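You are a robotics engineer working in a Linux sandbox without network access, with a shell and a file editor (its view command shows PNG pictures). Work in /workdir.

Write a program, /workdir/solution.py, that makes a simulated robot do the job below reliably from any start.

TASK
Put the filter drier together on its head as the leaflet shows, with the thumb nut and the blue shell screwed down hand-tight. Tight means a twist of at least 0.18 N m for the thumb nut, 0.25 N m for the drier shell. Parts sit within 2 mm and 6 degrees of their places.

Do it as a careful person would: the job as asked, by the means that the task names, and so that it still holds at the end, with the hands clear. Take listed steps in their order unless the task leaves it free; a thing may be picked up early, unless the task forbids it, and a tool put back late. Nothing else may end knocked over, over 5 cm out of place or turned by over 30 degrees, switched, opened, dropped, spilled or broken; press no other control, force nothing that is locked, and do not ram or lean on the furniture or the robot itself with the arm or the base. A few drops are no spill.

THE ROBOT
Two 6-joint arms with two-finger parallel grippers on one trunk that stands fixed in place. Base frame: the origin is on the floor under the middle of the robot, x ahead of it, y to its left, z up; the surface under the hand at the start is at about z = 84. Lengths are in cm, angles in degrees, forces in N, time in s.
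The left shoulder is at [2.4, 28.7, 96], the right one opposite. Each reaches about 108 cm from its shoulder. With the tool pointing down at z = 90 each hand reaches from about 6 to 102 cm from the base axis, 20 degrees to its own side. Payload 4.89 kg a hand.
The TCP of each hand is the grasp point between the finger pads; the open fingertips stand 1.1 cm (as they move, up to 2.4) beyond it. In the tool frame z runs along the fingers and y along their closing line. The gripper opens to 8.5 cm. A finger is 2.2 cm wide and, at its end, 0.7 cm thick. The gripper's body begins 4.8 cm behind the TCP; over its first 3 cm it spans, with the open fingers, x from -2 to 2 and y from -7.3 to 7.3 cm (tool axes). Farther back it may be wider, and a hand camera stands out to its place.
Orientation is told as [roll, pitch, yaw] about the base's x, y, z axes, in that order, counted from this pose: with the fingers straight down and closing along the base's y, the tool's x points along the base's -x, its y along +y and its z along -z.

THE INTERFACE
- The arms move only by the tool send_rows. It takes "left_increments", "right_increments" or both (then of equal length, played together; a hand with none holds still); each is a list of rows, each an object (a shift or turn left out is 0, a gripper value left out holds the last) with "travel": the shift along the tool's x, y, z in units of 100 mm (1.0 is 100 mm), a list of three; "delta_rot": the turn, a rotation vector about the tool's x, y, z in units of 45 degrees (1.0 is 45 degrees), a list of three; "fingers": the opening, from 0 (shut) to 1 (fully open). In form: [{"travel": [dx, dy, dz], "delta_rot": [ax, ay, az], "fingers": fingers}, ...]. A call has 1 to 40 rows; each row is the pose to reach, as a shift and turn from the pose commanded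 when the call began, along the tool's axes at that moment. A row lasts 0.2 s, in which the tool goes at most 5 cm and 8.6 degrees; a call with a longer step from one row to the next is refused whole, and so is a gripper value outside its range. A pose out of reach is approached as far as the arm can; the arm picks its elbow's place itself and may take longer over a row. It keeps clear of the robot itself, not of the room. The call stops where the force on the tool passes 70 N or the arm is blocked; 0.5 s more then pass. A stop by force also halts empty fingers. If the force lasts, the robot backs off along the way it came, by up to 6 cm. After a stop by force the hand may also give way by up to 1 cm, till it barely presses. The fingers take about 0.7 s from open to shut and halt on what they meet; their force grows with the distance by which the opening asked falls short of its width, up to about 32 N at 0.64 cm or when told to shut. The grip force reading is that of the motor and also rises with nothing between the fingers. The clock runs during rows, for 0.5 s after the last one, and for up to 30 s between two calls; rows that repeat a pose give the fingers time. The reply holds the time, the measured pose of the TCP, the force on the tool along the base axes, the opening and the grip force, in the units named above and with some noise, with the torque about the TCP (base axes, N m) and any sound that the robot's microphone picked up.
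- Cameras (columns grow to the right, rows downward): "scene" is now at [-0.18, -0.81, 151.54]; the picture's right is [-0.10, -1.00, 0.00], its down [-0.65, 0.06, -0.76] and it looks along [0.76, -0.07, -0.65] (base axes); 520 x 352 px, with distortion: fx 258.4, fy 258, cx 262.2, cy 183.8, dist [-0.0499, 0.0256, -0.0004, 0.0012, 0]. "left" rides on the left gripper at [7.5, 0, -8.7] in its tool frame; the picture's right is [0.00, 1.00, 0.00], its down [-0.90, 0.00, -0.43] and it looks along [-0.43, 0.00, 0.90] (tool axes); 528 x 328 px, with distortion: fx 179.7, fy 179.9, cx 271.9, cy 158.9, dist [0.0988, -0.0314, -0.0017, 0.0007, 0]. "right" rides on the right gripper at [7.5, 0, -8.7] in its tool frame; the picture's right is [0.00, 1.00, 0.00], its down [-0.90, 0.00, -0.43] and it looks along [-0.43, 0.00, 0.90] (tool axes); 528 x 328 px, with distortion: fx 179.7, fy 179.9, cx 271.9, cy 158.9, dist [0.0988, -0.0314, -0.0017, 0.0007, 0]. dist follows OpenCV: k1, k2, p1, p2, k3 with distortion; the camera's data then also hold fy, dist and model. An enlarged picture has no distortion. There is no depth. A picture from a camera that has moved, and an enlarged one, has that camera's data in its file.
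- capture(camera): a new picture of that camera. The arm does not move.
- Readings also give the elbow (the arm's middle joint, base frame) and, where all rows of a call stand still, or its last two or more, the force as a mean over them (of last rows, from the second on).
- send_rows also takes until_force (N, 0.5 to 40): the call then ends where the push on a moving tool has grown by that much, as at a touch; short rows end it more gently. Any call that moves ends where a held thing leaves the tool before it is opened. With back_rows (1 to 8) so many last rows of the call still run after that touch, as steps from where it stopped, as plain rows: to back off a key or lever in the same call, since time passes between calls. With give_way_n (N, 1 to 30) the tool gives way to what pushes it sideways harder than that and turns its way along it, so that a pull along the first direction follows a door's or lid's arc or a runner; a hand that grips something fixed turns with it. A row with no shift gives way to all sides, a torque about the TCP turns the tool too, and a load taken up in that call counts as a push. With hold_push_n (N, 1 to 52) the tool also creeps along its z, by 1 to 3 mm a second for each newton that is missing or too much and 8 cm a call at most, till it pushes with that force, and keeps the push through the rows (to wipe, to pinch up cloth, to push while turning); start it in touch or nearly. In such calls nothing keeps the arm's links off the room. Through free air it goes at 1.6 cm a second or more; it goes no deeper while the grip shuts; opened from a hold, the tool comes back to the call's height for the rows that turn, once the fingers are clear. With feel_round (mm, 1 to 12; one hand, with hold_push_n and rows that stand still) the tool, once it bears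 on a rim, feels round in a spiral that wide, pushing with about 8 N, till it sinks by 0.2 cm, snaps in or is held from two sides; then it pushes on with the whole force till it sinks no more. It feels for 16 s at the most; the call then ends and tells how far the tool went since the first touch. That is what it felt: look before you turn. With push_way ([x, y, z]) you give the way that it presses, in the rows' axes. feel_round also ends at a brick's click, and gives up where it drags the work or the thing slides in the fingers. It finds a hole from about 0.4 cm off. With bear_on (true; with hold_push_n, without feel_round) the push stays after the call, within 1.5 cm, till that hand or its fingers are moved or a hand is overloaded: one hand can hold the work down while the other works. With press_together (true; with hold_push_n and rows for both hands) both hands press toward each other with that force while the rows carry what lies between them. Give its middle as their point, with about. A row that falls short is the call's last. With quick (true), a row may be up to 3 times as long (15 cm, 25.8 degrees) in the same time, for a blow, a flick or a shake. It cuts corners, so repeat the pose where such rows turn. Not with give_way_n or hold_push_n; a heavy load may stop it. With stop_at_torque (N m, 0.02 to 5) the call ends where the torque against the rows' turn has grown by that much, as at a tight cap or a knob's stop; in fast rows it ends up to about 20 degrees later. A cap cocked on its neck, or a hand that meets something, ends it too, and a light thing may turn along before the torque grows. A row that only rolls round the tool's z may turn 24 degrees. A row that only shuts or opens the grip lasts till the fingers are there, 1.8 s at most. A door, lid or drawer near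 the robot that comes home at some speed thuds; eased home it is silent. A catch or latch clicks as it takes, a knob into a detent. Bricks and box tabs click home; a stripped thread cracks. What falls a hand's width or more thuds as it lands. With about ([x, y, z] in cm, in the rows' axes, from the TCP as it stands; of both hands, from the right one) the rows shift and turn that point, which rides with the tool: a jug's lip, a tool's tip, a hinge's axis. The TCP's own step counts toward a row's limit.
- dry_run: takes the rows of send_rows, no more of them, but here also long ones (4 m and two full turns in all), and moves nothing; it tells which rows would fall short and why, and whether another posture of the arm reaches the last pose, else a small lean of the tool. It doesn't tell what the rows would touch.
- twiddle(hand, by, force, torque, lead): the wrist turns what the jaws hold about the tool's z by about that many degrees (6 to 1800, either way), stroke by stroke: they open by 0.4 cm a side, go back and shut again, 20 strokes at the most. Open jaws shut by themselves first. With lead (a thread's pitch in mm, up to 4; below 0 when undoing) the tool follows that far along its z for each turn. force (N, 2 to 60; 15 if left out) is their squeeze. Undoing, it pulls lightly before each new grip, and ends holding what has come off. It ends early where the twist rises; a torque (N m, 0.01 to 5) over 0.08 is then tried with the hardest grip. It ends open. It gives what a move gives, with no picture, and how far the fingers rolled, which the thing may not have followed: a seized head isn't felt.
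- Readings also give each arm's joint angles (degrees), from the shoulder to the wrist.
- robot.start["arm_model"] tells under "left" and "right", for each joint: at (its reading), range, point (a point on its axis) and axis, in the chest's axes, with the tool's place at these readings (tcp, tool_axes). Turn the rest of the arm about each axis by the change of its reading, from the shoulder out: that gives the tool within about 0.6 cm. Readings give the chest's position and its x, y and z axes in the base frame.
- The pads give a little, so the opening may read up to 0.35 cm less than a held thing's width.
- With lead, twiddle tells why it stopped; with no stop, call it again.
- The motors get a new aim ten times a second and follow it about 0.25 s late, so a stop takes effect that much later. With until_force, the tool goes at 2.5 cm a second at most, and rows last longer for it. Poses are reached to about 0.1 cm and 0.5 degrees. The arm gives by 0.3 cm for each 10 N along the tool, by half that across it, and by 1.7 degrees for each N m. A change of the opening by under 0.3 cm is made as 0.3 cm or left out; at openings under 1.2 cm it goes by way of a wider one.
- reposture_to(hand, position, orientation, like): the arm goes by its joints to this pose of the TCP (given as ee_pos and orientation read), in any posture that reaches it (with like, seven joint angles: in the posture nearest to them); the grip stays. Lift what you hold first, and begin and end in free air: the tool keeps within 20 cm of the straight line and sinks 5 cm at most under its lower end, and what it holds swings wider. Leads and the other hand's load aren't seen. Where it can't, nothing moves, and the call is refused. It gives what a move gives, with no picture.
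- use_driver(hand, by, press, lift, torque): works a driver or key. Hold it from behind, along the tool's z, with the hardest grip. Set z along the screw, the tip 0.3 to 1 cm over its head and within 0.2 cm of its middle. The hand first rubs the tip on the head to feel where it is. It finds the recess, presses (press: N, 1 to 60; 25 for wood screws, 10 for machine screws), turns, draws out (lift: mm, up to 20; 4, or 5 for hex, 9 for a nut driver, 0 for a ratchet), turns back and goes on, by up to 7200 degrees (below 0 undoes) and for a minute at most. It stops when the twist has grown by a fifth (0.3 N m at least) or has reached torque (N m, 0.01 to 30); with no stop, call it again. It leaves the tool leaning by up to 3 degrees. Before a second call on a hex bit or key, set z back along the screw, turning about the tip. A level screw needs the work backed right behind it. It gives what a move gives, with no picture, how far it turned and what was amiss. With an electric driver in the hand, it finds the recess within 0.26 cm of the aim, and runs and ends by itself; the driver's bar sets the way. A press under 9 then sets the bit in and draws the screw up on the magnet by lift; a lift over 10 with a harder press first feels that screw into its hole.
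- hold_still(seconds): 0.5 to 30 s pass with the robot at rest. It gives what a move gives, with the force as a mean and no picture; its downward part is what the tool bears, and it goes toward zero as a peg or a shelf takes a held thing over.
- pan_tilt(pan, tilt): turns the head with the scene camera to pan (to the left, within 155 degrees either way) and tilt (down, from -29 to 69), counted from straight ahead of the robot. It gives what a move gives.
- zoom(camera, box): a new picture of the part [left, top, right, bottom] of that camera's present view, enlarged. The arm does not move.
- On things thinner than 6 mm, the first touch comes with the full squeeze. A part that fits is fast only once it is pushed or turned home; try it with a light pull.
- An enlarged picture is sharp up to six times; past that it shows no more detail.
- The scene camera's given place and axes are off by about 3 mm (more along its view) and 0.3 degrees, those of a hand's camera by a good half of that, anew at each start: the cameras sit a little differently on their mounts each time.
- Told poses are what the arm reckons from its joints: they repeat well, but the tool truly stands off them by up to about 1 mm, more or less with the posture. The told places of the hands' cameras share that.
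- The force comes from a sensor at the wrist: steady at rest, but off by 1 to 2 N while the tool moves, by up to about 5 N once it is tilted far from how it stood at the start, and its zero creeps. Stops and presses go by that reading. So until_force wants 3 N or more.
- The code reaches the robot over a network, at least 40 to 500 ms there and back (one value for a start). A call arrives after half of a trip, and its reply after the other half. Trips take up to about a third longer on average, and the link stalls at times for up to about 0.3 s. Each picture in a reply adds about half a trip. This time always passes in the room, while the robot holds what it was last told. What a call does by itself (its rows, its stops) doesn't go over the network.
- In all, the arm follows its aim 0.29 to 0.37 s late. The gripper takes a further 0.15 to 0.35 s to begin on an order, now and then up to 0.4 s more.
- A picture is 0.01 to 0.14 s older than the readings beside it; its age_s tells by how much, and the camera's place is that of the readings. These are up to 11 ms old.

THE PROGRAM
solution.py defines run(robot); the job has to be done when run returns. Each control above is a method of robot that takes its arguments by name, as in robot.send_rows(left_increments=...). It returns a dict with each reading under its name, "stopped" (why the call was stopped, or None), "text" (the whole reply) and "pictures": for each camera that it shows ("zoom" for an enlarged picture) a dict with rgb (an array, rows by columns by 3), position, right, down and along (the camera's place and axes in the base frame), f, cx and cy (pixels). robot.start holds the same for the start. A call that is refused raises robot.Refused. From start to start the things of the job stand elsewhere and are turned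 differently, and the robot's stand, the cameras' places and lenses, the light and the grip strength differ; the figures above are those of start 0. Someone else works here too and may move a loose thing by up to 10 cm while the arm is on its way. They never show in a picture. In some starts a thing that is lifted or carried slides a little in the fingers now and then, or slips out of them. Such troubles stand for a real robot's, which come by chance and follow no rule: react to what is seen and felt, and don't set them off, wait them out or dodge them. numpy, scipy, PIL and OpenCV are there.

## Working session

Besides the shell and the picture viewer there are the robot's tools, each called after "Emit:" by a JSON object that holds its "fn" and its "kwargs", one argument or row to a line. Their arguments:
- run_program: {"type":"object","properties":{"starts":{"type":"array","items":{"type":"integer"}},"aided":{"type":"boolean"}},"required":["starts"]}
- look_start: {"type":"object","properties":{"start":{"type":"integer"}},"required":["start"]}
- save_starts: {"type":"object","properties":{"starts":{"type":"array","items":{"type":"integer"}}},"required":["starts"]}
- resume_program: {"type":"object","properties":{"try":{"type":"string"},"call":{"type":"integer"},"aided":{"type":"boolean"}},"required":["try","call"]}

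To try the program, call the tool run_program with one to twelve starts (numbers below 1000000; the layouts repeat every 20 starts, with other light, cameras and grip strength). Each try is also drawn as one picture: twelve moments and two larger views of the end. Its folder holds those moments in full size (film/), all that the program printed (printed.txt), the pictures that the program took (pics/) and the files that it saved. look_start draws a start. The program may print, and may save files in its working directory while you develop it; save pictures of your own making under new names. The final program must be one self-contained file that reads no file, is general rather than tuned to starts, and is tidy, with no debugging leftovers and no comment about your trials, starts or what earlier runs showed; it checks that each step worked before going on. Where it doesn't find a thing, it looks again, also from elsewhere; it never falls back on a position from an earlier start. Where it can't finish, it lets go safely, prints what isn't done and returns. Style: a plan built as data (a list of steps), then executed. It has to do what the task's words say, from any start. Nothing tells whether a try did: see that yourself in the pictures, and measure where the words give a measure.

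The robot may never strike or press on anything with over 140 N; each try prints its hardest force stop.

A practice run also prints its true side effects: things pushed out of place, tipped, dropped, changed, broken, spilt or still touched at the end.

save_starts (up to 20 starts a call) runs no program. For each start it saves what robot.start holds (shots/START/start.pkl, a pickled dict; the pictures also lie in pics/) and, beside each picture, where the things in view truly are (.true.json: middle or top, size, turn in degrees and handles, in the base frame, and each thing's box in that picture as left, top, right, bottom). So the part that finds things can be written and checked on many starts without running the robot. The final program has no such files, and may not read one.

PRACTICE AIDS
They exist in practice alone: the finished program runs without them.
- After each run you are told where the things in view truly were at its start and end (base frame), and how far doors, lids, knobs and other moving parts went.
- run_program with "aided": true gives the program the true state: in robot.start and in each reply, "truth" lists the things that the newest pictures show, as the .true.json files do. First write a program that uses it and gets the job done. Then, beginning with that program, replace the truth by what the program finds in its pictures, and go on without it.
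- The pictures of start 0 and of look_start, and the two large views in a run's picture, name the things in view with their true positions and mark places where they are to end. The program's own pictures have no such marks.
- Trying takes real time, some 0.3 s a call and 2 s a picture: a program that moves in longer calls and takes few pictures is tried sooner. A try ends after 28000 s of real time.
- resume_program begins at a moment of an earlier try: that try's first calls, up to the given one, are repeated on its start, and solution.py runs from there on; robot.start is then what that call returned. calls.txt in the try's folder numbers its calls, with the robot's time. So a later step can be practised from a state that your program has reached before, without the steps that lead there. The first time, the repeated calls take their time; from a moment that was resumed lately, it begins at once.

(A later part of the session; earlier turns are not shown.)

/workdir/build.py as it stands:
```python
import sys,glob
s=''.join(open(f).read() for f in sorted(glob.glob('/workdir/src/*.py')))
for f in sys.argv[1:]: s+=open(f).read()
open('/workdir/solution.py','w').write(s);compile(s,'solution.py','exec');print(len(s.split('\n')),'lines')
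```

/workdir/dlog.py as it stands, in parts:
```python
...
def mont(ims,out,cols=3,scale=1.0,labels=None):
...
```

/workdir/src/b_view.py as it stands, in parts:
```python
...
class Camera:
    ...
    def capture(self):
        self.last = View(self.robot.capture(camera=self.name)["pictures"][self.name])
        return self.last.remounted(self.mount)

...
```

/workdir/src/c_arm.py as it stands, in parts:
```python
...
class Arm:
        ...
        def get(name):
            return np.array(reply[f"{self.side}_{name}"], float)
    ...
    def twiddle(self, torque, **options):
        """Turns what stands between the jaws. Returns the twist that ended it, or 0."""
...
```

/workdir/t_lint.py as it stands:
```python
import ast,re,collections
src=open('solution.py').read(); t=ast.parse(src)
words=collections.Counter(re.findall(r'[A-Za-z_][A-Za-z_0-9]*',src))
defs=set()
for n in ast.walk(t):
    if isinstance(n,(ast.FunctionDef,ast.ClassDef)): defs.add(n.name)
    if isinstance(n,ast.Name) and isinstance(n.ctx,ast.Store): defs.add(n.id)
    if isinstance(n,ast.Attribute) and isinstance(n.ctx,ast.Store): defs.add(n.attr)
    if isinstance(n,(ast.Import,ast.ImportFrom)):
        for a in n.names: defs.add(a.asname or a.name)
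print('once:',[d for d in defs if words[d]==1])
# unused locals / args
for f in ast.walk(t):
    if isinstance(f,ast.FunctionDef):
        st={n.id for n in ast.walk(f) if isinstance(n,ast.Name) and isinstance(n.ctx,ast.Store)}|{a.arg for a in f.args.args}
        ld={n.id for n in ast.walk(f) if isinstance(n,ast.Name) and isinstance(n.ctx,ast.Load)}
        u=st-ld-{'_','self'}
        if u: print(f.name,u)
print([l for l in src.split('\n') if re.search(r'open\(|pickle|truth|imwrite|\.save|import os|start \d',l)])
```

Emit:
{"fn": "run_program", "kwargs": {
  "starts": [41,6,13,30,38],
  "aided": true
}}

```text
start 41: the program ran to its end; ended at 271 s after 119 calls; force stops 0; side effects: none; picture: runs/030_start41/film.png
truly, at the start (base frame, cm): sealing ring middle [51.0, 11.0, 85.7], turned -90.0 degrees; strainer middle [45.8, -2.7, 84.6], turned -153.0 degrees; desiccant core middle [43.5, 17.9, 87.0], turned -75.0 degrees; thumb nut middle [56.7, -15.7, 84.7], turned 154.0 degrees; drier shell middle [72.3, -22.5, 86.9], turned -137.0 degrees; vice jaw middle [41.0, 36.0, 91.0], slid to 0.0 (shut 0.0, open 8.0); vice screw bar middle [33.5, 36.0, 88.6], turned to 0.0 degrees (shut 0.0, open 200.0); left carton flap middle [76.3, -42.5, 108.1], turned to 100.0 degrees (shut 0.0, open 190.0)
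truly, at the end (base frame, cm): sealing ring middle [51.0, 11.0, 85.7], turned -90.0 degrees; strainer middle [45.8, -2.7, 84.6], turned -153.0 degrees; desiccant core middle [43.5, 17.9, 87.0], turned -75.0 degrees; thumb nut middle [60.0, -3.0, 97.6], turned 155.0 degrees; drier shell middle [72.3, -22.5, 86.9], turned -137.0 degrees; vice jaw middle [41.0, 36.0, 91.0], slid to 0.0 (shut 0.0, open 8.0); vice screw bar middle [33.5, 36.0, 88.6], turned to 0.0 degrees (shut 0.0, open 200.0); left carton flap middle [76.3, -42.5, 108.1], turned to 100.0 degrees (shut 0.0, open 190.0)
truly, parts that move: vice jaw slides from 0 (shut) to 80 (open) mm: 0 at the start, 0 to 0 on the way, 0 at the end; vice screw bar turns from 0 (shut) to 200 (open) degrees: 0 at the start, 0 to 0 on the way, 0 at the end; left carton flap turns from 0 (shut) to 190 (open) degrees: 100 at the start, 100 to 100 on the way, 100 at the end; back carton flap turns from 0 (shut) to 190 (open) degrees: 104 at the start, 104 to 104 on the way, 104 at the end
put the thumb nut on: the thumb nut was put down, to be taken anew
The filter drier is assembled and tight.

start 6: the program ran to its end; ended at 249 s after 109 calls; force stops 0; side effects: none; picture: runs/030_start6/film.png
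truly, at the start (base frame, cm): sealing ring middle [61.0, 6.0, 85.7], turned -90.0 degrees; strainer middle [51.7, -2.5, 84.6], turned -78.0 degrees; desiccant core middle [60.1, -16.8, 87.0], turned -170.0 degrees; thumb nut middle [77.1, -16.9, 84.7], turned 13.0 degrees; drier shell middle [72.5, -29.2, 86.9], turned -56.0 degrees; left carton flap middle [86.3, -47.5, 108.1], turned to 100.0 degrees (shut 0.0, open 190.0); vice jaw middle [51.0, 31.0, 91.0], slid to 0.0 (shut 0.0, open 8.0); vice screw bar middle [43.5, 31.0, 88.6], turned to 0.0 degrees (shut 0.0, open 200.0); back carton flap middle [103.1, -42.3, 108.1], turned to 104.0 degrees (shut 0.0, open 190.0)
truly, at the end (base frame, cm): sealing ring middle [61.0, 6.0, 85.7], turned -90.0 degrees; strainer middle [51.7, -2.5, 84.6], turned -78.0 degrees; desiccant core middle [60.1, -16.8, 87.0], turned -170.0 degrees; thumb nut middle [70.0, -8.0, 97.6], turned -15.0 degrees; drier shell middle [72.5, -29.2, 86.9], turned -56.0 degrees; vice screw bar middle [43.5, 31.0, 88.6], turned to 0.0 degrees (shut 0.0, open 200.0); vice jaw middle [51.0, 31.0, 91.0], slid to 0.0 (shut 0.0, open 8.0)
truly, parts that move: left carton flap turns from 0 (shut) to 190 (open) degrees: 100 at the start, 100 to 100 on the way, 100 at the end; vice jaw slides from 0 (shut) to 80 (open) mm: 0 at the start, 0 to 0 on the way, 0 at the end; vice screw bar turns from 0 (shut) to 200 (open) degrees: 0 at the start, 0 to 0 on the way, 0 at the end; back carton flap turns from 0 (shut) to 190 (open) degrees: 104 at the start, 104 to 104 on the way, 104 at the end
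put the thumb nut on: the thumb nut was put down, to be taken anew
The filter drier is assembled and tight.

start 13: the program ran to its end; ended at 406 s after 176 calls; force stops 0; side effects: none; picture: runs/030_start13/film.png
truly, at the start (base frame, cm): sealing ring middle [56.0, 16.0, 85.7], turned -90.0 degrees; strainer middle [64.4, 17.7, 84.6], turned 164.0 degrees; desiccant core middle [49.9, 23.7, 87.0], turned 69.0 degrees; thumb nut middle [75.2, -0.5, 84.7], turned 15.0 degrees; drier shell middle [59.9, -12.9, 86.9], turned -19.0 degrees; vice jaw middle [46.0, 41.0, 91.0], slid to 0.0 (shut 0.0, open 8.0); vice screw bar middle [38.5, 41.0, 88.6], turned to 0.0 degrees (shut 0.0, open 200.0)
truly, at the end (base frame, cm): sealing ring middle [56.0, 16.0, 85.7], turned -90.0 degrees; strainer middle [64.4, 17.7, 84.6], turned 164.0 degrees; desiccant core middle [49.9, 23.7, 87.0], turned 69.0 degrees; thumb nut middle [65.0, 2.0, 97.6], turned -74.0 degrees; drier shell middle [59.9, -12.9, 86.9], turned -19.0 degrees; vice jaw middle [46.0, 41.0, 91.0], slid to 0.0 (shut 0.0, open 8.0); vice screw bar middle [38.5, 41.0, 88.6], turned to 0.0 degrees (shut 0.0, open 200.0)
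truly, parts that move: vice jaw slides from 0 (shut) to 80 (open) mm: 0 at the start, 0 to 0 on the way, 0 at the end; vice screw bar turns from 0 (shut) to 200 (open) degrees: 0 at the start, 0 to 0 on the way, 0 at the end; left carton flap turns from 0 (shut) to 190 (open) degrees: 100 at the start, 100 to 100 on the way, 100 at the end; back carton flap turns from 0 (shut) to 190 (open) degrees: 104 at the start, 104 to 104 on the way, 104 at the end; front carton flap turns from 0 (shut) to 190 (open) degrees: 98 at the start, 98 to 98 on the way, 98 at the end
put the thumb nut on: the thumb nut was put down, to be taken anew
put the thumb nut on: the thumb nut slipped out of the fingers
put the thumb nut on: the thumb nut was put down, to be taken anew
The filter drier is assembled and tight.

start 30: the program ran to its end; ended at 230 s after 111 calls; force stops 0; side effects: none; picture: runs/030_start30/film.png
truly, at the start (base frame, cm): sealing ring middle [51.0, 21.0, 85.7], turned -90.0 degrees; strainer middle [65.3, 25.1, 84.6], turned 146.0 degrees; desiccant core middle [47.5, 8.2, 87.0], turned -29.0 degrees; thumb nut middle [61.3, 17.1, 84.7], turned -61.0 degrees; drier shell middle [73.2, 12.9, 86.9], turned -133.0 degrees; vice jaw middle [41.0, 46.0, 91.0], slid to 0.0 (shut 0.0, open 8.0); vice screw bar middle [33.5, 46.0, 88.6], turned to 0.0 degrees (shut 0.0, open 200.0); left carton flap middle [76.3, -32.5, 108.1], turned to 100.0 degrees (shut 0.0, open 190.0)
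truly, at the end (base frame, cm): sealing ring middle [51.0, 21.0, 85.7], turned -90.0 degrees; strainer middle [65.3, 25.1, 84.6], turned 146.0 degrees; desiccant core middle [47.5, 8.2, 87.0], turned -29.0 degrees; thumb nut middle [60.0, 7.0, 97.6], turned 156.0 degrees; drier shell middle [73.2, 12.9, 86.9], turned -133.0 degrees; vice jaw middle [41.0, 46.0, 91.0], slid to 0.0 (shut 0.0, open 8.0); vice screw bar middle [33.5, 46.0, 88.6], turned to 0.0 degrees (shut 0.0, open 200.0)
truly, parts that move: vice jaw slides from 0 (shut) to 80 (open) mm: 0 at the start, 0 to 0 on the way, 0 at the end; vice screw bar turns from 0 (shut) to 200 (open) degrees: 0 at the start, 0 to 0 on the way, 0 at the end; left carton flap turns from 0 (shut) to 190 (open) degrees: 100 at the start, 100 to 100 on the way, 100 at the end; back carton flap turns from 0 (shut) to 190 (open) degrees: 104 at the start, 104 to 104 on the way, 104 at the end
put the thumb nut on: the thumb nut was put down, to be taken anew
The filter drier is assembled and tight.

start 38: the program ran to its end; ended at 311 s after 135 calls; force stops 0; side effects: none; picture: runs/030_start38/film.png
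truly, at the start (base frame, cm): sealing ring middle [56.0, 21.1, 85.7], turned -86.0 degrees; strainer middle [52.6, 6.7, 84.6], turned 73.0 degrees; desiccant core middle [60.0, 29.9, 87.0], turned 145.0 degrees; thumb nut middle [71.2, 17.5, 84.7], turned 138.0 degrees; drier shell middle [51.7, -5.7, 86.9], turned 156.0 degrees; vice jaw middle [46.0, 46.0, 91.0], slid to 0.0 (shut 0.0, open 8.0); vice screw bar middle [38.5, 46.0, 88.6], turned to 0.0 degrees (shut 0.0, open 200.0); left carton flap middle [81.3, -32.5, 108.1], turned to 100.0 degrees (shut 0.0, open 190.0)
truly, at the end (base frame, cm): sealing ring middle [56.0, 21.1, 85.7], turned -86.0 degrees; strainer middle [52.6, 6.7, 84.6], turned 73.0 degrees; desiccant core middle [60.0, 29.9, 87.0], turned 145.0 degrees; thumb nut middle [65.0, 7.0, 97.6], turned 172.0 degrees; drier shell middle [51.7, -5.7, 86.9], turned 156.0 degrees; vice jaw middle [46.0, 46.0, 91.0], slid to 0.0 (shut 0.0, open 8.0); vice screw bar middle [38.5, 46.0, 88.6], turned to 0.0 degrees (shut 0.0, open 200.0)
truly, parts that move: vice jaw slides from 0 (shut) to 80 (open) mm: 0 at the start, 0 to 0 on the way, 0 at the end; vice screw bar turns from 0 (shut) to 200 (open) degrees: 0 at the start, 0 to 0 on the way, 0 at the end; left carton flap turns from 0 (shut) to 190 (open) degrees: 100 at the start, 100 to 100 on the way, 100 at the end; back carton flap turns from 0 (shut) to 190 (open) degrees: 104 at the start, 104 to 104 on the way, 104 at the end; front carton flap turns from 0 (shut) to 190 (open) degrees: 98 at the start, 98 to 98 on the way, 98 at the end; manual cover turns from 0 (shut) to 180 (open) degrees: -0 at the start, -0 to -0 on the way, -0 at the end
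put the thumb nut on: the thumb nut slipped out of the fingers
put the thumb nut on: the thumb nut was put down, to be taken anew
The filter drier is assembled and tight.
```

```bash
cd /workdir; for s in 41 6 13 30 38; do echo "== $s"; grep "measure_freely\|look_at\|tell_ends\|!!" runs/030_start$s/detail.txt | cut -c1-160; done
```

```text
== 41
49-51 t=111 tell_ends nut: [ 56.64 -15.58  84.65] tilt 0 az 0 sc 0.81 | err [-0.06  0.12 -0.05] tilt 0 yaw 154.0
54-55 t=127 look_at l nut: [ 56.62 -15.69  84.65] tilt 0 az 0 sc 0.80 | err [-0.08  0.01 -0.05] tilt 0 yaw 154.0
41-68 t=157 put_on nut !! the thumb nut was put down, to be taken anew
78-83 t=190 measure_freely nut: [ 56.48 -19.98  85.24] tilt 90 az 40 sc 0.66 | err [-0.02  0.02 -0.06] tilt 90 yaw 129.0
83-87 t=206 tell_ends nut: [ 56.48 -19.98  85.24] tilt 90 az 40 sc 0.66 | err [-0.02  0.02 -0.06] tilt 90 yaw 129.0
90-91 t=218 look_at r nut: [ 56.6  -20.14  85.24] tilt 90 az 39 sc 0.59 | err [ 0.1  -0.14 -0.06] tilt 90 yaw 129.0
== 6
48-50 t=106 tell_ends nut: [ 76.97 -16.86  84.65] tilt 0 az 0 sc 0.81 | err [-0.13  0.04 -0.05] tilt 0 yaw 13.0
53-54 t=122 look_at l nut: [ 77.02 -16.89  84.66] tilt 0 az 0 sc 0.90 | err [-0.08  0.01 -0.04] tilt 0 yaw 13.0
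40-67 t=152 put_on nut !! the thumb nut was put down, to be taken anew
76-82 t=185 measure_freely nut: [76.12  8.04 85.3 ] tilt 90 az 36 sc 0.72 | err [ 0.02 -0.06  0.  ] tilt 90 yaw -50.0
82-84 t=192 tell_ends nut: [76.12  8.04 85.3 ] tilt 90 az 36 sc 0.72 | err [ 0.02 -0.06  0.  ] tilt 90 yaw -50.0
87-88 t=206 look_at l nut: [76.11  8.06 85.3 ] tilt 90 az 37 sc 0.66 | err [ 0.01 -0.04  0.  ] tilt 90 yaw -50.0
== 13
49-51 t=108 tell_ends nut: [75.06 -0.24 84.65] tilt 0 az 0 sc 0.81 | err [-0.14  0.26 -0.05] tilt 0 yaw 15.0
53-54 t=120 look_at r nut: [75.23 -0.25 84.66] tilt 0 az 0 sc 0.90 | err [ 0.03  0.25 -0.04] tilt 0 yaw 15.0
41-67 t=152 put_on nut !! the thumb nut was put down, to be taken anew
76-82 t=184 measure_freely nut: [51.09  0.6  85.28] tilt 90 az 37 sc 0.70 | err [-0.11  0.2  -0.02] tilt 90 yaw -53.0
82-84 t=194 tell_ends nut: [51.09  0.6  85.28] tilt 90 az 37 sc 0.70 | err [-0.11  0.2  -0.02] tilt 90 yaw -53.0
86-87 t=200 look_at r nut: [51.07  0.58 85.27] tilt 90 az 37 sc 0.71 | err [-0.13  0.18 -0.03] tilt 90 yaw -53.0
68-97 t=217 put_on nut !! the thumb nut slipped out of the fingers
106-111 t=249 measure_freely nut: [51.26  0.75 84.65] tilt 180 az 0 sc 0.77 | err [ 0.26  0.25 -4.55] tilt 90 yaw -52.0
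111-113 t=256 tell_ends nut: [51.26  0.75 84.65] tilt 180 az 0 sc 0.77 | err [ 0.26  0.25 -4.55] tilt 90 yaw -52.0
117-118 t=279 look_at r nut: [51.19  0.87 84.65] tilt 180 az 0 sc 0.76 | err [ 0.19  0.37 -4.55] tilt 90 yaw -52.0
98-131 t=308 put_on nut !! the thumb nut was put down, to be taken anew
140-146 t=340 measure_freely nut: [ 68.74 -17.19  84.66] tilt 0 az 0 sc 0.82 | err [-0.06  0.21 -0.04] tilt 0 yaw -74.0
146-148 t=347 tell_ends nut: [ 68.74 -17.19  84.66] tilt 0 az 0 sc 0.82 | err [-0.06  0.21 -0.04] tilt 0 yaw -74.0
152-153 t=365 look_at l nut: [ 68.75 -17.31  84.66] tilt 0 az 0 sc 0.80 | err [-0.05  0.09 -0.04] tilt 0 yaw -74.0
== 30
49-51 t=101 tell_ends nut: [61.3  17.03 84.65] tilt 0 az 0 sc 0.79 | err [ 0.   -0.07 -0.05] tilt 0 yaw -61.0
53-54 t=111 look_at l nut: [61.36 17.02 84.65] tilt 0 az 0 sc 0.79 | err [ 0.06 -0.08 -0.05] tilt 0 yaw -61.0
41-68 t=143 put_on nut !! the thumb nut was put down, to be taken anew
78-83 t=174 measure_freely nut: [ 57.46 -10.89  84.64] tilt 0 az 0 sc 0.81 | err [-0.04 -0.09 -0.06] tilt 0 yaw 142.0
83-85 t=180 tell_ends nut: [ 57.46 -10.89  84.64] tilt 0 az 0 sc 0.81 | err [-0.04 -0.09 -0.06] tilt 0 yaw 142.0
87-88 t=191 look_at r nut: [ 57.45 -10.89  84.64] tilt 0 az 0 sc 0.74 | err [-0.05 -0.09 -0.06] tilt 0 yaw 142.0
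== 38
48-50 t=104 tell_ends nut: [71.08 17.64 84.65] tilt 0 az 0 sc 0.81 | err [-0.12  0.14 -0.05] tilt 0 yaw 138.0
53-54 t=122 look_at r nut: [70.94 17.6  84.65] tilt 0 az 0 sc 0.89 | err [-0.26  0.1  -0.05] tilt 0 yaw 138.0
61-62 t=143 put_down r !! the thumb nut slipped out of the fingers
70-75 t=172 measure_freely nut: [ 63.25 -24.69  84.63] tilt 0 az 0 sc 0.81 | err [-0.15  0.11 -0.07] tilt 0 yaw 172.0
75-77 t=178 tell_ends nut: [ 63.25 -24.69  84.63] tilt 0 az 0 sc 0.81 | err [-0.15  0.11 -0.07] tilt 0 yaw 172.0
79-80 t=191 look_at r nut: [ 63.21 -24.69  84.63] tilt 0 az 0 sc 0.90 | err [-0.19  0.11 -0.07] tilt 0 yaw 172.0
62-93 t=220 put_on nut !! the thumb nut was put down, to be taken anew
102-108 t=254 measure_freely nut: [66.76 -9.73 85.26] tilt 90 az 126 sc 0.71 | err [-0.14  0.07 -0.04] tilt 90 yaw -144.0
108-110 t=260 tell_ends nut: [66.76 -9.73 85.26] tilt 90 az 126 sc 0.71 | err [-0.14  0.07 -0.04] tilt 90 yaw -144.0
112-113 t=267 look_at r nut: [66.72 -9.75 85.26] tilt 90 az 125 sc 0.60 | err [-0.18  0.05 -0.04] tilt 90 yaw -144.0
```

```bash
cd /workdir && python3 build.py && python3 t_lint.py && awk 'length>120{print "long: "FNR}' solution.py; cp solution.py v/solution_final_candidate2.py; md5sum solution.py
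```

```text
1841 lines
once: ['run']
[]
8019d54173715639ca44bfbf1a6d714e  solution.py
```

Emit:
{"fn": "run_program", "kwargs": {
  "starts": [46,47,48,49,50,51,52,53,54,55],
  "aided": false
}}

```text
start 46: the program ran to its end; ended at 889 s after 281 calls; force stops 0; side effects: none; picture: runs/031_start46/film.png
truly, at the start (base frame, cm): sealing ring middle [61.0, 6.0, 85.7], turned -90.0 degrees; strainer middle [51.7, -2.5, 84.6], turned -78.0 degrees; desiccant core middle [60.1, -16.8, 87.0], turned -170.0 degrees; thumb nut middle [77.1, -16.9, 84.7], turned 13.0 degrees; drier shell middle [72.5, -29.2, 86.9], turned -56.0 degrees; vice jaw middle [51.0, 31.0, 91.0], slid to 0.0 (shut 0.0, open 8.0); vice screw bar middle [43.5, 31.0, 88.6], turned to 0.0 degrees (shut 0.0, open 200.0)
truly, at the end (base frame, cm): sealing ring middle [70.0, -8.0, 87.8], turned -80.0 degrees; strainer middle [70.0, -8.0, 89.6], turned -33.0 degrees; desiccant core middle [70.0, -8.0, 93.2], turned -154.0 degrees; drier shell middle [70.0, -8.0, 93.4], turned -137.0 degrees; vice screw bar middle [43.5, 31.0, 88.6], turned to 0.0 degrees (shut 0.0, open 200.0); vice jaw middle [51.0, 31.0, 91.0], slid to 0.0 (shut 0.0, open 8.0)
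truly, parts that move: vice jaw slides from 0 (shut) to 80 (open) mm: 0 at the start, 0 to 0 on the way, 0 at the end; vice screw bar turns from 0 (shut) to 200 (open) degrees: 0 at the start, 0 to 0 on the way, 0 at the end; left carton flap turns from 0 (shut) to 190 (open) degrees: 100 at the start, 100 to 100 on the way, 100 at the end; back carton flap turns from 0 (shut) to 190 (open) degrees: 104 at the start, 104 to 104 on the way, 104 at the end; front carton flap turns from 0 (shut) to 190 (open) degrees: 98 at the start, 98 to 98 on the way, 98 at the end
put the desiccant core on: the desiccant core is not where it was seen
The thumb nut is down and has borne 0.27 N m.
The drier shell is down and has borne 0.38 N m.
The filter drier is assembled and tight.

start 47: the program ran to its end; ended at 719 s after 242 calls; force stops 0; side effects: none; picture: runs/031_start47/film.png
truly, at the start (base frame, cm): sealing ring middle [60.2, 16.3, 85.7], turned -89.0 degrees; strainer middle [75.0, 25.1, 84.6], turned 11.0 degrees; desiccant core middle [57.2, 2.2, 87.0], turned -94.0 degrees; thumb nut middle [69.1, 11.3, 84.7], turned -122.0 degrees; drier shell middle [58.8, -8.7, 86.9], turned -104.0 degrees; vice jaw middle [51.0, 41.0, 91.0], slid to 0.0 (shut 0.0, open 8.0); vice screw bar middle [43.5, 41.0, 88.6], turned to 0.0 degrees (shut 0.0, open 200.0)
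truly, at the end (base frame, cm): sealing ring middle [70.0, 1.9, 87.8], turned -90.0 degrees; strainer middle [70.0, 2.0, 89.6], turned 12.0 degrees; desiccant core middle [70.0, 1.9, 93.2], turned -65.0 degrees; thumb nut middle [70.0, 2.0, 96.9], turned -47.0 degrees; drier shell middle [70.0, 2.0, 93.4], turned 163.0 degrees; vice screw bar middle [43.5, 41.0, 88.6], turned to 0.0 degrees (shut 0.0, open 200.0); vice jaw middle [51.0, 41.0, 91.0], slid to 0.0 (shut 0.0, open 8.0)
truly, parts that move: vice jaw slides from 0 (shut) to 80 (open) mm: 0 at the start, 0 to 0 on the way, 0 at the end; vice screw bar turns from 0 (shut) to 200 (open) degrees: 0 at the start, 0 to 0 on the way, 0 at the end; left carton flap turns from 0 (shut) to 190 (open) degrees: 100 at the start, 100 to 100 on the way, 100 at the end; back carton flap turns from 0 (shut) to 190 (open) degrees: 104 at the start, 104 to 104 on the way, 104 at the end
The thumb nut is down and has borne 0.27 N m.
The drier shell is down and has borne 0.38 N m.
The filter drier is assembled and tight.

start 48: the program ran to its end; ended at 853 s after 287 calls; force stops 0; side effects: none; picture: runs/031_start48/film.png
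truly, at the start (base frame, cm): sealing ring middle [71.0, 6.0, 85.7], turned -90.0 degrees; strainer middle [82.1, 17.7, 84.6], turned -131.0 degrees; desiccant core middle [88.6, -2.0, 87.0], turned 94.0 degrees; thumb nut middle [64.4, -4.4, 84.7], turned 122.0 degrees; drier shell middle [83.0, 5.6, 86.9], turned 176.0 degrees; vice jaw middle [61.0, 31.0, 91.0], slid to 0.0 (shut 0.0, open 8.0); vice screw bar middle [53.5, 31.0, 88.6], turned to 0.0 degrees (shut 0.0, open 200.0)
truly, at the end (base frame, cm): sealing ring middle [80.0, -8.0, 87.8], turned -83.0 degrees; strainer middle [80.0, -8.0, 89.6], turned -154.0 degrees; thumb nut middle [80.0, -8.0, 96.8], turned 117.0 degrees; drier shell middle [80.0, -8.0, 93.5], turned -161.0 degrees; vice screw bar middle [53.5, 31.0, 88.6], turned to 0.0 degrees (shut 0.0, open 200.0); vice jaw middle [61.0, 31.0, 91.0], slid to 0.0 (shut 0.0, open 8.0)
truly, parts that move: vice jaw slides from 0 (shut) to 80 (open) mm: 0 at the start, 0 to 0 on the way, 0 at the end; vice screw bar turns from 0 (shut) to 200 (open) degrees: 0 at the start, 0 to 0 on the way, 0 at the end; left carton flap turns from 0 (shut) to 190 (open) degrees: 100 at the start, 100 to 100 on the way, 100 at the end; back carton flap turns from 0 (shut) to 190 (open) degrees: 104 at the start, 104 to 104 on the way, 104 at the end
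put the strainer on: the strainer slipped out of the fingers
put the thumb nut on: the thumb nut slipped out of the fingers
The thumb nut is down and has borne 0.27 N m.
The drier shell is down and has borne 0.38 N m.
The filter drier is assembled and tight.

start 49: the program ran to its end; ended at 732 s after 248 calls; force stops 0; side effects: none; picture: runs/031_start49/film.png
truly, at the start (base frame, cm): sealing ring middle [51.3, 10.5, 85.7], turned -87.0 degrees; strainer middle [53.6, 20.3, 84.6], turned -124.0 degrees; desiccant core middle [67.2, 0.5, 87.0], turned 133.0 degrees; thumb nut middle [59.6, 7.1, 84.7], turned 113.0 degrees; drier shell middle [53.3, -13.5, 86.9], turned -42.0 degrees; vice jaw middle [41.0, 36.0, 91.0], slid to 0.0 (shut 0.0, open 8.0); left carton flap middle [76.3, -42.5, 108.1], turned to 100.0 degrees (shut 0.0, open 190.0); vice screw bar middle [33.5, 36.0, 88.6], turned to 0.0 degrees (shut 0.0, open 200.0); leaflet middle [84.2, 3.5, 97.3], turned -97.0 degrees
truly, at the end (base frame, cm): sealing ring middle [60.0, -3.0, 87.8], turned -74.0 degrees; strainer middle [60.0, -3.0, 89.6], turned -154.0 degrees; desiccant core middle [60.0, -3.0, 93.2], turned 117.0 degrees; thumb nut middle [60.0, -3.0, 96.8], turned 157.0 degrees; drier shell middle [60.0, -3.0, 93.4], turned -153.0 degrees; vice jaw middle [41.0, 36.0, 91.0], slid to 0.0 (shut 0.0, open 8.0); vice screw bar middle [33.5, 36.0, 88.6], turned to 0.0 degrees (shut 0.0, open 200.0); left carton flap middle [76.3, -42.5, 108.1], turned to 100.0 degrees (shut 0.0, open 190.0)
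truly, parts that move: vice jaw slides from 0 (shut) to 80 (open) mm: 0 at the start, 0 to 0 on the way, 0 at the end; left carton flap turns from 0 (shut) to 190 (open) degrees: 100 at the start, 100 to 100 on the way, 100 at the end; vice screw bar turns from 0 (shut) to 200 (open) degrees: 0 at the start, 0 to 0 on the way, 0 at the end; back carton flap turns from 0 (shut) to 190 (open) degrees: 104 at the start, 104 to 104 on the way, 104 at the end
The thumb nut is down and has borne 0.27 N m.
The drier shell is down and has borne 0.38 N m.
The filter drier is assembled and tight.

start 50: the program ran to its end; ended at 747 s after 240 calls; force stops 0; side effects: none; picture: runs/031_start50/film.png
truly, at the start (base frame, cm): sealing ring middle [51.0, 21.0, 85.7], turned -90.0 degrees; strainer middle [65.3, 25.1, 84.6], turned 146.0 degrees; desiccant core middle [47.5, 8.2, 87.0], turned -29.0 degrees; thumb nut middle [61.3, 17.1, 84.7], turned -61.0 degrees; drier shell middle [73.2, 12.9, 86.9], turned -133.0 degrees; vice jaw middle [41.0, 46.0, 91.0], slid to 0.0 (shut 0.0, open 8.0); vice screw bar middle [33.5, 46.0, 88.6], turned to 0.0 degrees (shut 0.0, open 200.0); left carton flap middle [76.3, -32.5, 108.1], turned to 100.0 degrees (shut 0.0, open 190.0)
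truly, at the end (base frame, cm): sealing ring middle [60.0, 6.9, 87.8], turned -90.0 degrees; strainer middle [60.0, 6.9, 89.6], turned -170.0 degrees; desiccant core middle [60.0, 7.0, 93.2], turned -45.0 degrees; thumb nut middle [60.0, 7.0, 96.9], turned 13.0 degrees; drier shell middle [60.0, 7.0, 93.4], turned 180.0 degrees; vice jaw middle [41.0, 46.0, 91.0], slid to 0.0 (shut 0.0, open 8.0); vice screw bar middle [33.5, 46.0, 88.6], turned to 0.0 degrees (shut 0.0, open 200.0)
truly, parts that move: vice jaw slides from 0 (shut) to 80 (open) mm: 0 at the start, 0 to 0 on the way, 0 at the end; vice screw bar turns from 0 (shut) to 200 (open) degrees: 0 at the start, 0 to 0 on the way, 0 at the end; left carton flap turns from 0 (shut) to 190 (open) degrees: 100 at the start, 100 to 100 on the way, 100 at the end; back carton flap turns from 0 (shut) to 190 (open) degrees: 104 at the start, 104 to 104 on the way, 104 at the end
The thumb nut is down and has borne 0.27 N m.
The drier shell is down and has borne 0.38 N m.
The filter drier is assembled and tight.

start 51: the program ran to its end; ended at 718 s after 236 calls; force stops 0; side effects: none; picture: runs/031_start51/film.png
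truly, at the start (base frame, cm): sealing ring middle [55.9, 11.3, 85.7], turned -84.0 degrees; strainer middle [65.4, -21.9, 84.6], turned 154.0 degrees; desiccant core middle [49.3, -3.5, 87.0], turned 48.0 degrees; thumb nut middle [48.3, 19.5, 84.7], turned 163.0 degrees; drier shell middle [53.5, -28.0, 86.9], turned -35.0 degrees; vice jaw middle [46.0, 36.0, 91.0], slid to 0.0 (shut 0.0, open 8.0); vice screw bar middle [38.5, 36.0, 88.6], turned to 0.0 degrees (shut 0.0, open 200.0); leaflet middle [90.3, 6.1, 97.3], turned -81.0 degrees
truly, at the end (base frame, cm): sealing ring middle [65.0, -3.0, 87.8], turned -48.0 degrees; strainer middle [65.0, -3.0, 89.6], turned 167.0 degrees; desiccant core middle [65.1, -3.0, 93.2], turned 48.0 degrees; thumb nut middle [65.0, -3.0, 96.8], turned 142.0 degrees; drier shell middle [65.0, -3.0, 93.4], turned -150.0 degrees; vice jaw middle [46.0, 36.0, 91.0], slid to 0.0 (shut 0.0, open 8.0); vice screw bar middle [38.5, 36.0, 88.6], turned to 0.0 degrees (shut 0.0, open 200.0)
truly, parts that move: vice jaw slides from 0 (shut) to 80 (open) mm: 0 at the start, 0 to 0 on the way, 0 at the end; vice screw bar turns from 0 (shut) to 200 (open) degrees: 0 at the start, 0 to 0 on the way, 0 at the end; left carton flap turns from 0 (shut) to 190 (open) degrees: 100 at the start, 100 to 100 on the way, 100 at the end; back carton flap turns from 0 (shut) to 190 (open) degrees: 104 at the start, 104 to 104 on the way, 104 at the end; front carton flap turns from 0 (shut) to 190 (open) degrees: 98 at the start, 98 to 98 on the way, 98 at the end
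The thumb nut is down and has borne 0.27 N m.
The drier shell is down and has borne 0.38 N m.
The filter drier is assembled and tight.

start 52: the program ran to its end; ended at 922 s after 267 calls; force stops 0; side effects: none; picture: runs/031_start52/film.png
truly, at the start (base frame, cm): sealing ring middle [65.8, 10.3, 85.7], turned -93.0 degrees; strainer middle [59.4, 1.9, 84.6], turned 47.0 degrees; desiccant core middle [87.4, 2.3, 87.0], turned -163.0 degrees; thumb nut middle [62.0, -5.2, 84.7], turned -177.0 degrees; drier shell middle [75.9, 11.8, 86.9], turned 67.0 degrees; vice jaw middle [56.0, 36.0, 91.0], slid to 0.0 (shut 0.0, open 8.0); vice screw bar middle [48.5, 36.0, 88.6], turned to 0.0 degrees (shut 0.0, open 200.0)
truly, at the end (base frame, cm): sealing ring middle [75.0, -3.1, 87.8], turned -83.0 degrees; strainer middle [75.0, -3.0, 89.6], turned 117.0 degrees; desiccant core middle [74.9, -3.0, 93.2], turned -178.0 degrees; thumb nut middle [75.0, -3.0, 96.9], turned -162.0 degrees; drier shell middle [75.0, -3.0, 93.4], turned 166.0 degrees; vice screw bar middle [48.5, 36.0, 88.6], turned to 0.0 degrees (shut 0.0, open 200.0); vice jaw middle [56.0, 36.0, 91.0], slid to 0.0 (shut 0.0, open 8.0)
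truly, parts that move: vice jaw slides from 0 (shut) to 80 (open) mm: 0 at the start, 0 to 0 on the way, 0 at the end; vice screw bar turns from 0 (shut) to 200 (open) degrees: 0 at the start, 0 to 0 on the way, 0 at the end; left carton flap turns from 0 (shut) to 190 (open) degrees: 100 at the start, 100 to 100 on the way, 100 at the end; back carton flap turns from 0 (shut) to 190 (open) degrees: 104 at the start, 104 to 104 on the way, 104 at the end
put the strainer on: the strainer is not where it was seen
The thumb nut is down and has borne 0.19 N m.
The drier shell is down and has borne 0.38 N m.
The filter drier is assembled and tight.

start 53: the program ran to its end; ended at 832 s after 261 calls; force stops 0; side effects: none; picture: runs/031_start53/film.png
truly, at the start (base frame, cm): sealing ring middle [56.0, 16.0, 85.7], turned -90.0 degrees; strainer middle [64.4, 17.7, 84.6], turned 164.0 degrees; desiccant core middle [49.9, 23.7, 87.0], turned 69.0 degrees; thumb nut middle [75.2, -0.5, 84.7], turned 15.0 degrees; drier shell middle [59.9, -12.9, 86.9], turned -19.0 degrees; vice jaw middle [46.0, 41.0, 91.0], slid to 0.0 (shut 0.0, open 8.0); vice screw bar middle [38.5, 41.0, 88.6], turned to 0.0 degrees (shut 0.0, open 200.0)
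truly, at the end (base frame, cm): sealing ring middle [65.0, 2.0, 87.8], turned -80.0 degrees; strainer middle [65.0, 2.0, 89.6], turned 74.0 degrees; desiccant core middle [65.0, 2.0, 93.2], turned 53.0 degrees; thumb nut middle [65.0, 2.0, 96.8], turned 33.0 degrees; drier shell middle [65.0, 2.0, 93.4], turned -149.0 degrees; vice jaw middle [46.0, 41.0, 91.0], slid to 0.0 (shut 0.0, open 8.0); vice screw bar middle [38.5, 41.0, 88.6], turned to 0.0 degrees (shut 0.0, open 200.0)
truly, parts that move: vice jaw slides from 0 (shut) to 80 (open) mm: 0 at the start, 0 to 0 on the way, 0 at the end; vice screw bar turns from 0 (shut) to 200 (open) degrees: 0 at the start, 0 to 0 on the way, 0 at the end; left carton flap turns from 0 (shut) to 190 (open) degrees: 100 at the start, 100 to 100 on the way, 100 at the end; back carton flap turns from 0 (shut) to 190 (open) degrees: 104 at the start, 104 to 104 on the way, 104 at the end
put the strainer on: the strainer is not where it was seen
The thumb nut is down and has borne 0.22 N m.
The drier shell is down and has borne 0.38 N m.
The filter drier is assembled and tight.

start 54: the program ran to its end; ended at 769 s after 232 calls; force stops 0; side effects: none; picture: runs/031_start54/film.png
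truly, at the start (base frame, cm): sealing ring middle [65.8, 16.5, 85.7], turned -89.0 degrees; strainer middle [78.2, 16.5, 84.6], turned -170.0 degrees; desiccant core middle [58.0, 13.7, 87.0], turned -90.0 degrees; thumb nut middle [85.0, 12.3, 84.7], turned 72.0 degrees; drier shell middle [61.3, 0.3, 86.9], turned -127.0 degrees; vice jaw middle [56.0, 41.0, 91.0], slid to 0.0 (shut 0.0, open 8.0); vice screw bar middle [48.5, 41.0, 88.6], turned to 0.0 degrees (shut 0.0, open 200.0)
truly, at the end (base frame, cm): sealing ring middle [75.0, 2.0, 87.8], turned -89.0 degrees; strainer middle [75.0, 2.0, 89.6], turned -169.0 degrees; desiccant core middle [75.0, 2.0, 93.2], turned -91.0 degrees; thumb nut middle [75.0, 2.0, 96.8], turned 87.0 degrees; drier shell middle [75.0, 2.0, 93.4], turned -141.0 degrees; vice screw bar middle [48.5, 41.0, 88.6], turned to 0.0 degrees (shut 0.0, open 200.0); vice jaw middle [56.0, 41.0, 91.0], slid to 0.0 (shut 0.0, open 8.0)
truly, parts that move: vice jaw slides from 0 (shut) to 80 (open) mm: 0 at the start, 0 to 0 on the way, 0 at the end; vice screw bar turns from 0 (shut) to 200 (open) degrees: 0 at the start, 0 to 0 on the way, 0 at the end; left carton flap turns from 0 (shut) to 190 (open) degrees: 100 at the start, 100 to 100 on the way, 100 at the end; back carton flap turns from 0 (shut) to 190 (open) degrees: 104 at the start, 104 to 104 on the way, 104 at the end
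The thumb nut is down and has borne 0.22 N m.
The drier shell is down and has borne 0.38 N m.
The filter drier is assembled and tight.

start 55: the program ran to its end; ended at 741 s after 256 calls; force stops 0; side effects: none; picture: runs/031_start55/film.png
truly, at the start (base frame, cm): sealing ring middle [61.0, 5.2, 85.7], turned -91.0 degrees; strainer middle [58.1, -2.4, 84.6], turned 90.0 degrees; desiccant core middle [73.7, 11.1, 87.0], turned 90.0 degrees; thumb nut middle [71.0, 2.2, 84.7], turned 87.0 degrees; drier shell middle [73.5, -17.0, 86.9], turned 5.0 degrees; vice jaw middle [51.0, 31.0, 91.0], slid to 0.0 (shut 0.0, open 8.0); vice screw bar middle [43.5, 31.0, 88.6], turned to 0.0 degrees (shut 0.0, open 200.0)
truly, at the end (base frame, cm): sealing ring middle [70.0, -8.0, 87.8], turned -77.0 degrees; strainer middle [70.0, -8.0, 89.6], turned 120.0 degrees; desiccant core middle [70.0, -8.1, 93.2], turned 75.0 degrees; thumb nut middle [70.0, -8.0, 96.8], turned -173.0 degrees; drier shell middle [70.0, -8.0, 93.4], turned -122.0 degrees; vice screw bar middle [43.5, 31.0, 88.6], turned to 0.0 degrees (shut 0.0, open 200.0); vice jaw middle [51.0, 31.0, 91.0], slid to 0.0 (shut 0.0, open 8.0)
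truly, parts that move: vice jaw slides from 0 (shut) to 80 (open) mm: 0 at the start, 0 to 0 on the way, 0 at the end; vice screw bar turns from 0 (shut) to 200 (open) degrees: 0 at the start, 0 to 0 on the way, 0 at the end; left carton flap turns from 0 (shut) to 190 (open) degrees: 100 at the start, 100 to 100 on the way, 100 at the end; back carton flap turns from 0 (shut) to 190 (open) degrees: 104 at the start, 104 to 104 on the way, 104 at the end
The thumb nut is down and has borne 0.27 N m.
The drier shell is down and has borne 0.38 N m.
The filter drier is assembled and tight.
```

```bash
cd /workdir; python3 - <<'E'
import glob,json,re
import numpy as np
from PIL import Image
import dlog
ims=[];lab=[]
for s in (46,48):
    r=f'runs/031_start{s}'
    calls=[l.split() for l in open(r+'/calls.txt') if l[0].isdigit()]
    z=[c for c in calls if c[3] in('zoom','capture')]
    pics=sorted(f for f in glob.glob(r+'/pics/*.png') if '/000_' not in f)
    print(s,len(z),len(pics))
    tw=[int(c[0]) for c in calls if c[3]=='twiddle'];print(tw)
    m=dict(zip([int(c[0]) for c in z],pics))
    gaps=[a for a,b in zip(tw,tw[1:]) if b-a>5]+[tw[-1]]
    pick=[min(k for k in m if k>g) for g in gaps]
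    before=[k for k in m if k<tw[0]][-1]
    for k in [before]+pick: ims.append(np.array(Image.open(m[k]).convert('RGB')));lab.append(f'start {s} call {k}')
dlog.mont(ims,'chk31.png',3,.8,lab)
E
grep -n twiddle runs/031_start52/calls.txt
```

```text
46 94 94
[222, 223, 224, 275, 276]
48 104 104
[228, 229, 230, 281, 282]
204:204 488.1 s twiddle
205:205 552.9 s twiddle
206:206 620.6 s twiddle
207:207 639.0 s twiddle
208:208 656.6 s twiddle
209:209 673.5 s twiddle
210:210 691.0 s twiddle
211:211 708.2 s twiddle
212:212 731.5 s twiddle
261:261 885.6 s twiddle
262:262 910.2 s twiddle
```

View /workdir/v/chk31.png

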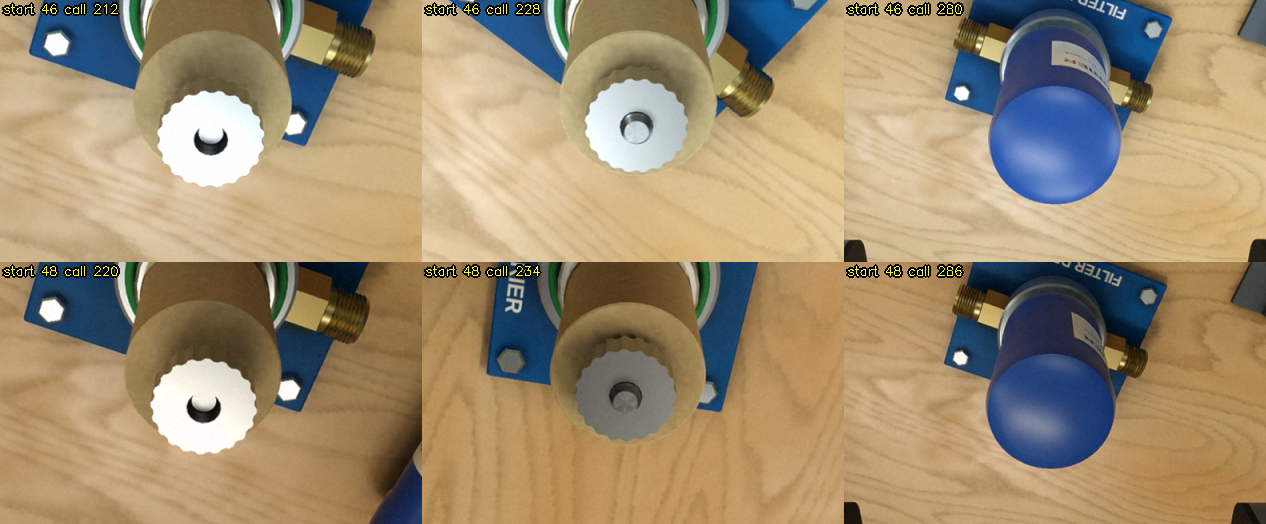

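```bash
cd /workdir && cat > solution.py <<'E'
def run(robot):
    s=robot.start
    hand=min(('left','right'),key=lambda h:s[h+'_ee_pos'][2])
    def tw(**k):
        r=robot.twiddle(hand=hand,**k)
        print(k,'|',r['stopped'],'|',r.get('fingers rolled'),r.get('strokes'),r[hand+'_moment'],r[hand+'_ee_pos'])
    for t in (.216,.216,.198,.198,.198,.189,.189): tw(by=60,torque=t,force=60,lead=1.25)
    for t in (.15,.17,.18,.19,.2,.22): tw(by=-20,torque=t,force=60)
E
```

```text
(no output)
```

Emit:
{"fn": "resume_program", "kwargs": {
  "try": "031_start52",
  "call": 205,
  "aided": true
}}

```text
start 52: the program ran to its end; ended at 756 s after 13 calls; force stops 0; side effects: none; picture: runs/032_start52/film.png
truly, at the start (base frame, cm): sealing ring middle [65.8, 10.3, 85.7], turned -93.0 degrees; strainer middle [59.4, 1.9, 84.6], turned 47.0 degrees; desiccant core middle [87.4, 2.3, 87.0], turned -163.0 degrees; thumb nut middle [62.0, -5.2, 84.7], turned -177.0 degrees; drier shell middle [75.9, 11.8, 86.9], turned 67.0 degrees; vice jaw middle [56.0, 36.0, 91.0], slid to 0.0 (shut 0.0, open 8.0); vice screw bar middle [48.5, 36.0, 88.6], turned to 0.0 degrees (shut 0.0, open 200.0)
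truly, at the end (base frame, cm): sealing ring middle [75.0, -3.1, 87.8], turned -83.0 degrees; strainer middle [75.0, -3.0, 89.6], turned 118.0 degrees; desiccant core middle [74.9, -3.0, 93.2], turned -177.0 degrees; thumb nut middle [75.0, -3.0, 96.9], turned -55.0 degrees; drier shell middle [75.9, 11.8, 86.9], turned 67.0 degrees; leaflet middle [106.5, -2.9, 97.3], turned -87.0 degrees; vice screw bar middle [48.5, 36.0, 88.6], turned to 0.0 degrees (shut 0.0, open 200.0); vice jaw middle [56.0, 36.0, 91.0], slid to 0.0 (shut 0.0, open 8.0); left carton flap middle [91.3, -42.5, 108.1], turned to 100.0 degrees (shut 0.0, open 190.0)
truly, parts that move: vice jaw slides from 0 (shut) to 80 (open) mm: 0 at the start, 0 to 0 on the way, 0 at the end; vice screw bar turns from 0 (shut) to 200 (open) degrees: 0 at the start, 0 to 0 on the way, 0 at the end; left carton flap turns from 0 (shut) to 190 (open) degrees: 100 at the start, 100 to 100 on the way, 100 at the end; back carton flap turns from 0 (shut) to 190 (open) degrees: 104 at the start, 104 to 104 on the way, 104 at the end
{'by': 60, 'torque': 0.216, 'force': 60, 'lead': 1.25} | None | 60.0 1 [0.06, 0.02, -0.02] [75.01, -3.01, 98.94]
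{'by': 60, 'torque': 0.216, 'force': 60, 'lead': 1.25} | None | 60.0 1 [-0.01, 0.06, -0.01] [75.01, -3.01, 98.92]
{'by': 60, 'torque': 0.198, 'force': 60, 'lead': 1.25} | None | 60.0 1 [0.05, 0.0, -0.04] [75.01, -3.01, 98.94]
{'by': 60, 'torque': 0.198, 'force': 60, 'lead': 1.25} | the twist at the wrist rose to the torque asked for | 47.0 2 [0.07, -0.04, -0.01] [75.0, -2.98, 98.95]
{'by': 60, 'torque': 0.198, 'force': 60, 'lead': 1.25} | None | 60.0 4 [0.05, -0.01, -0.01] [74.95, -3.03, 98.9]
{'by': 60, 'torque': 0.189, 'force': 60, 'lead': 1.25} | None | 60.0 2 [0.04, 0.01, -0.01] [74.97, -2.99, 98.87]
{'by': 60, 'torque': 0.189, 'force': 60, 'lead': 1.25} | the twist at the wrist rose to the torque asked for | 6.0 2 [0.01, 0.07, -0.01] [74.95, -3.0, 98.86]
{'by': -20, 'torque': 0.15, 'force': 60} | the twist at the wrist rose to the torque asked for | -5.0 2 [0.03, 0.02, -0.02] [74.95, -3.0, 98.87]
{'by': -20, 'torque': 0.17, 'force': 60} | None | -20.0 1 [0.06, 0.0, -0.02] [74.95, -3.0, 98.87]
{'by': -20, 'torque': 0.18, 'force': 60} | None | -20.0 1 [0.05, 0.03, -0.01] [74.94, -3.0, 98.88]
{'by': -20, 'torque': 0.19, 'force': 60} | None | -20.0 1 [0.04, 0.01, -0.01] [74.95, -3.0, 98.89]
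{'by': -20, 'torque': 0.2, 'force': 60} | None | -20.0 1 [0.01, 0.03, -0.02] [74.94, -3.02, 98.9]
{'by': -20, 'torque': 0.22, 'force': 60} | None | -20.0 1 [0.08, 0.02, -0.01] [74.94, -3.02, 98.91]
```

```bash
cd /workdir && cat > solution.py <<'E'
import numpy as np
def run(robot):
    s=robot.start
    hand=min(('left','right'),key=lambda h:s[h+'_ee_pos'][2])
    def rows(r,**k): return robot.send_rows(**{hand+'_increments':r},**k)
    def yaw():
        t=robot.capture(camera=hand)['truth'];t=t if isinstance(t,list) else t['things']
        return [(x['yaw'],x['centre'][2]) for x in t if x['name']=='thumb nut']
    def say(tag):
        r=robot.hold_still(seconds=1.0)
        print(tag,'M',r[hand+'_moment'],'F',r[hand+'_wrist_force'],'op',r[hand+'_opening'],'g',r[hand+'_grip_force'],'yaw',r[hand+'_orientation'][2],yaw())
        return r
    r=say('free');print(r['text'][:900]);say('free')
    rows([{'fingers':0}]);say('shut')
    for k in range(8):
        rows([{'delta_rot':[0,0,(i+1)/45]} for i in range(4)]);say(f'+{4*k+4}')
    rows([{'fingers':.45}]);say('open');rows([{'fingers':0}]);say('shut')
    for k in range(14):
        rows([{'delta_rot':[0,0,-(i+1)/45]} for i in range(3)]);say(f'-{3*k+3}')
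    for k in range(14):
        rows([{'delta_rot':[0,0,(i+1)/45]} for i in range(4)]);say(f'+{4*k+4}')
E
```

```text
(no output)
```

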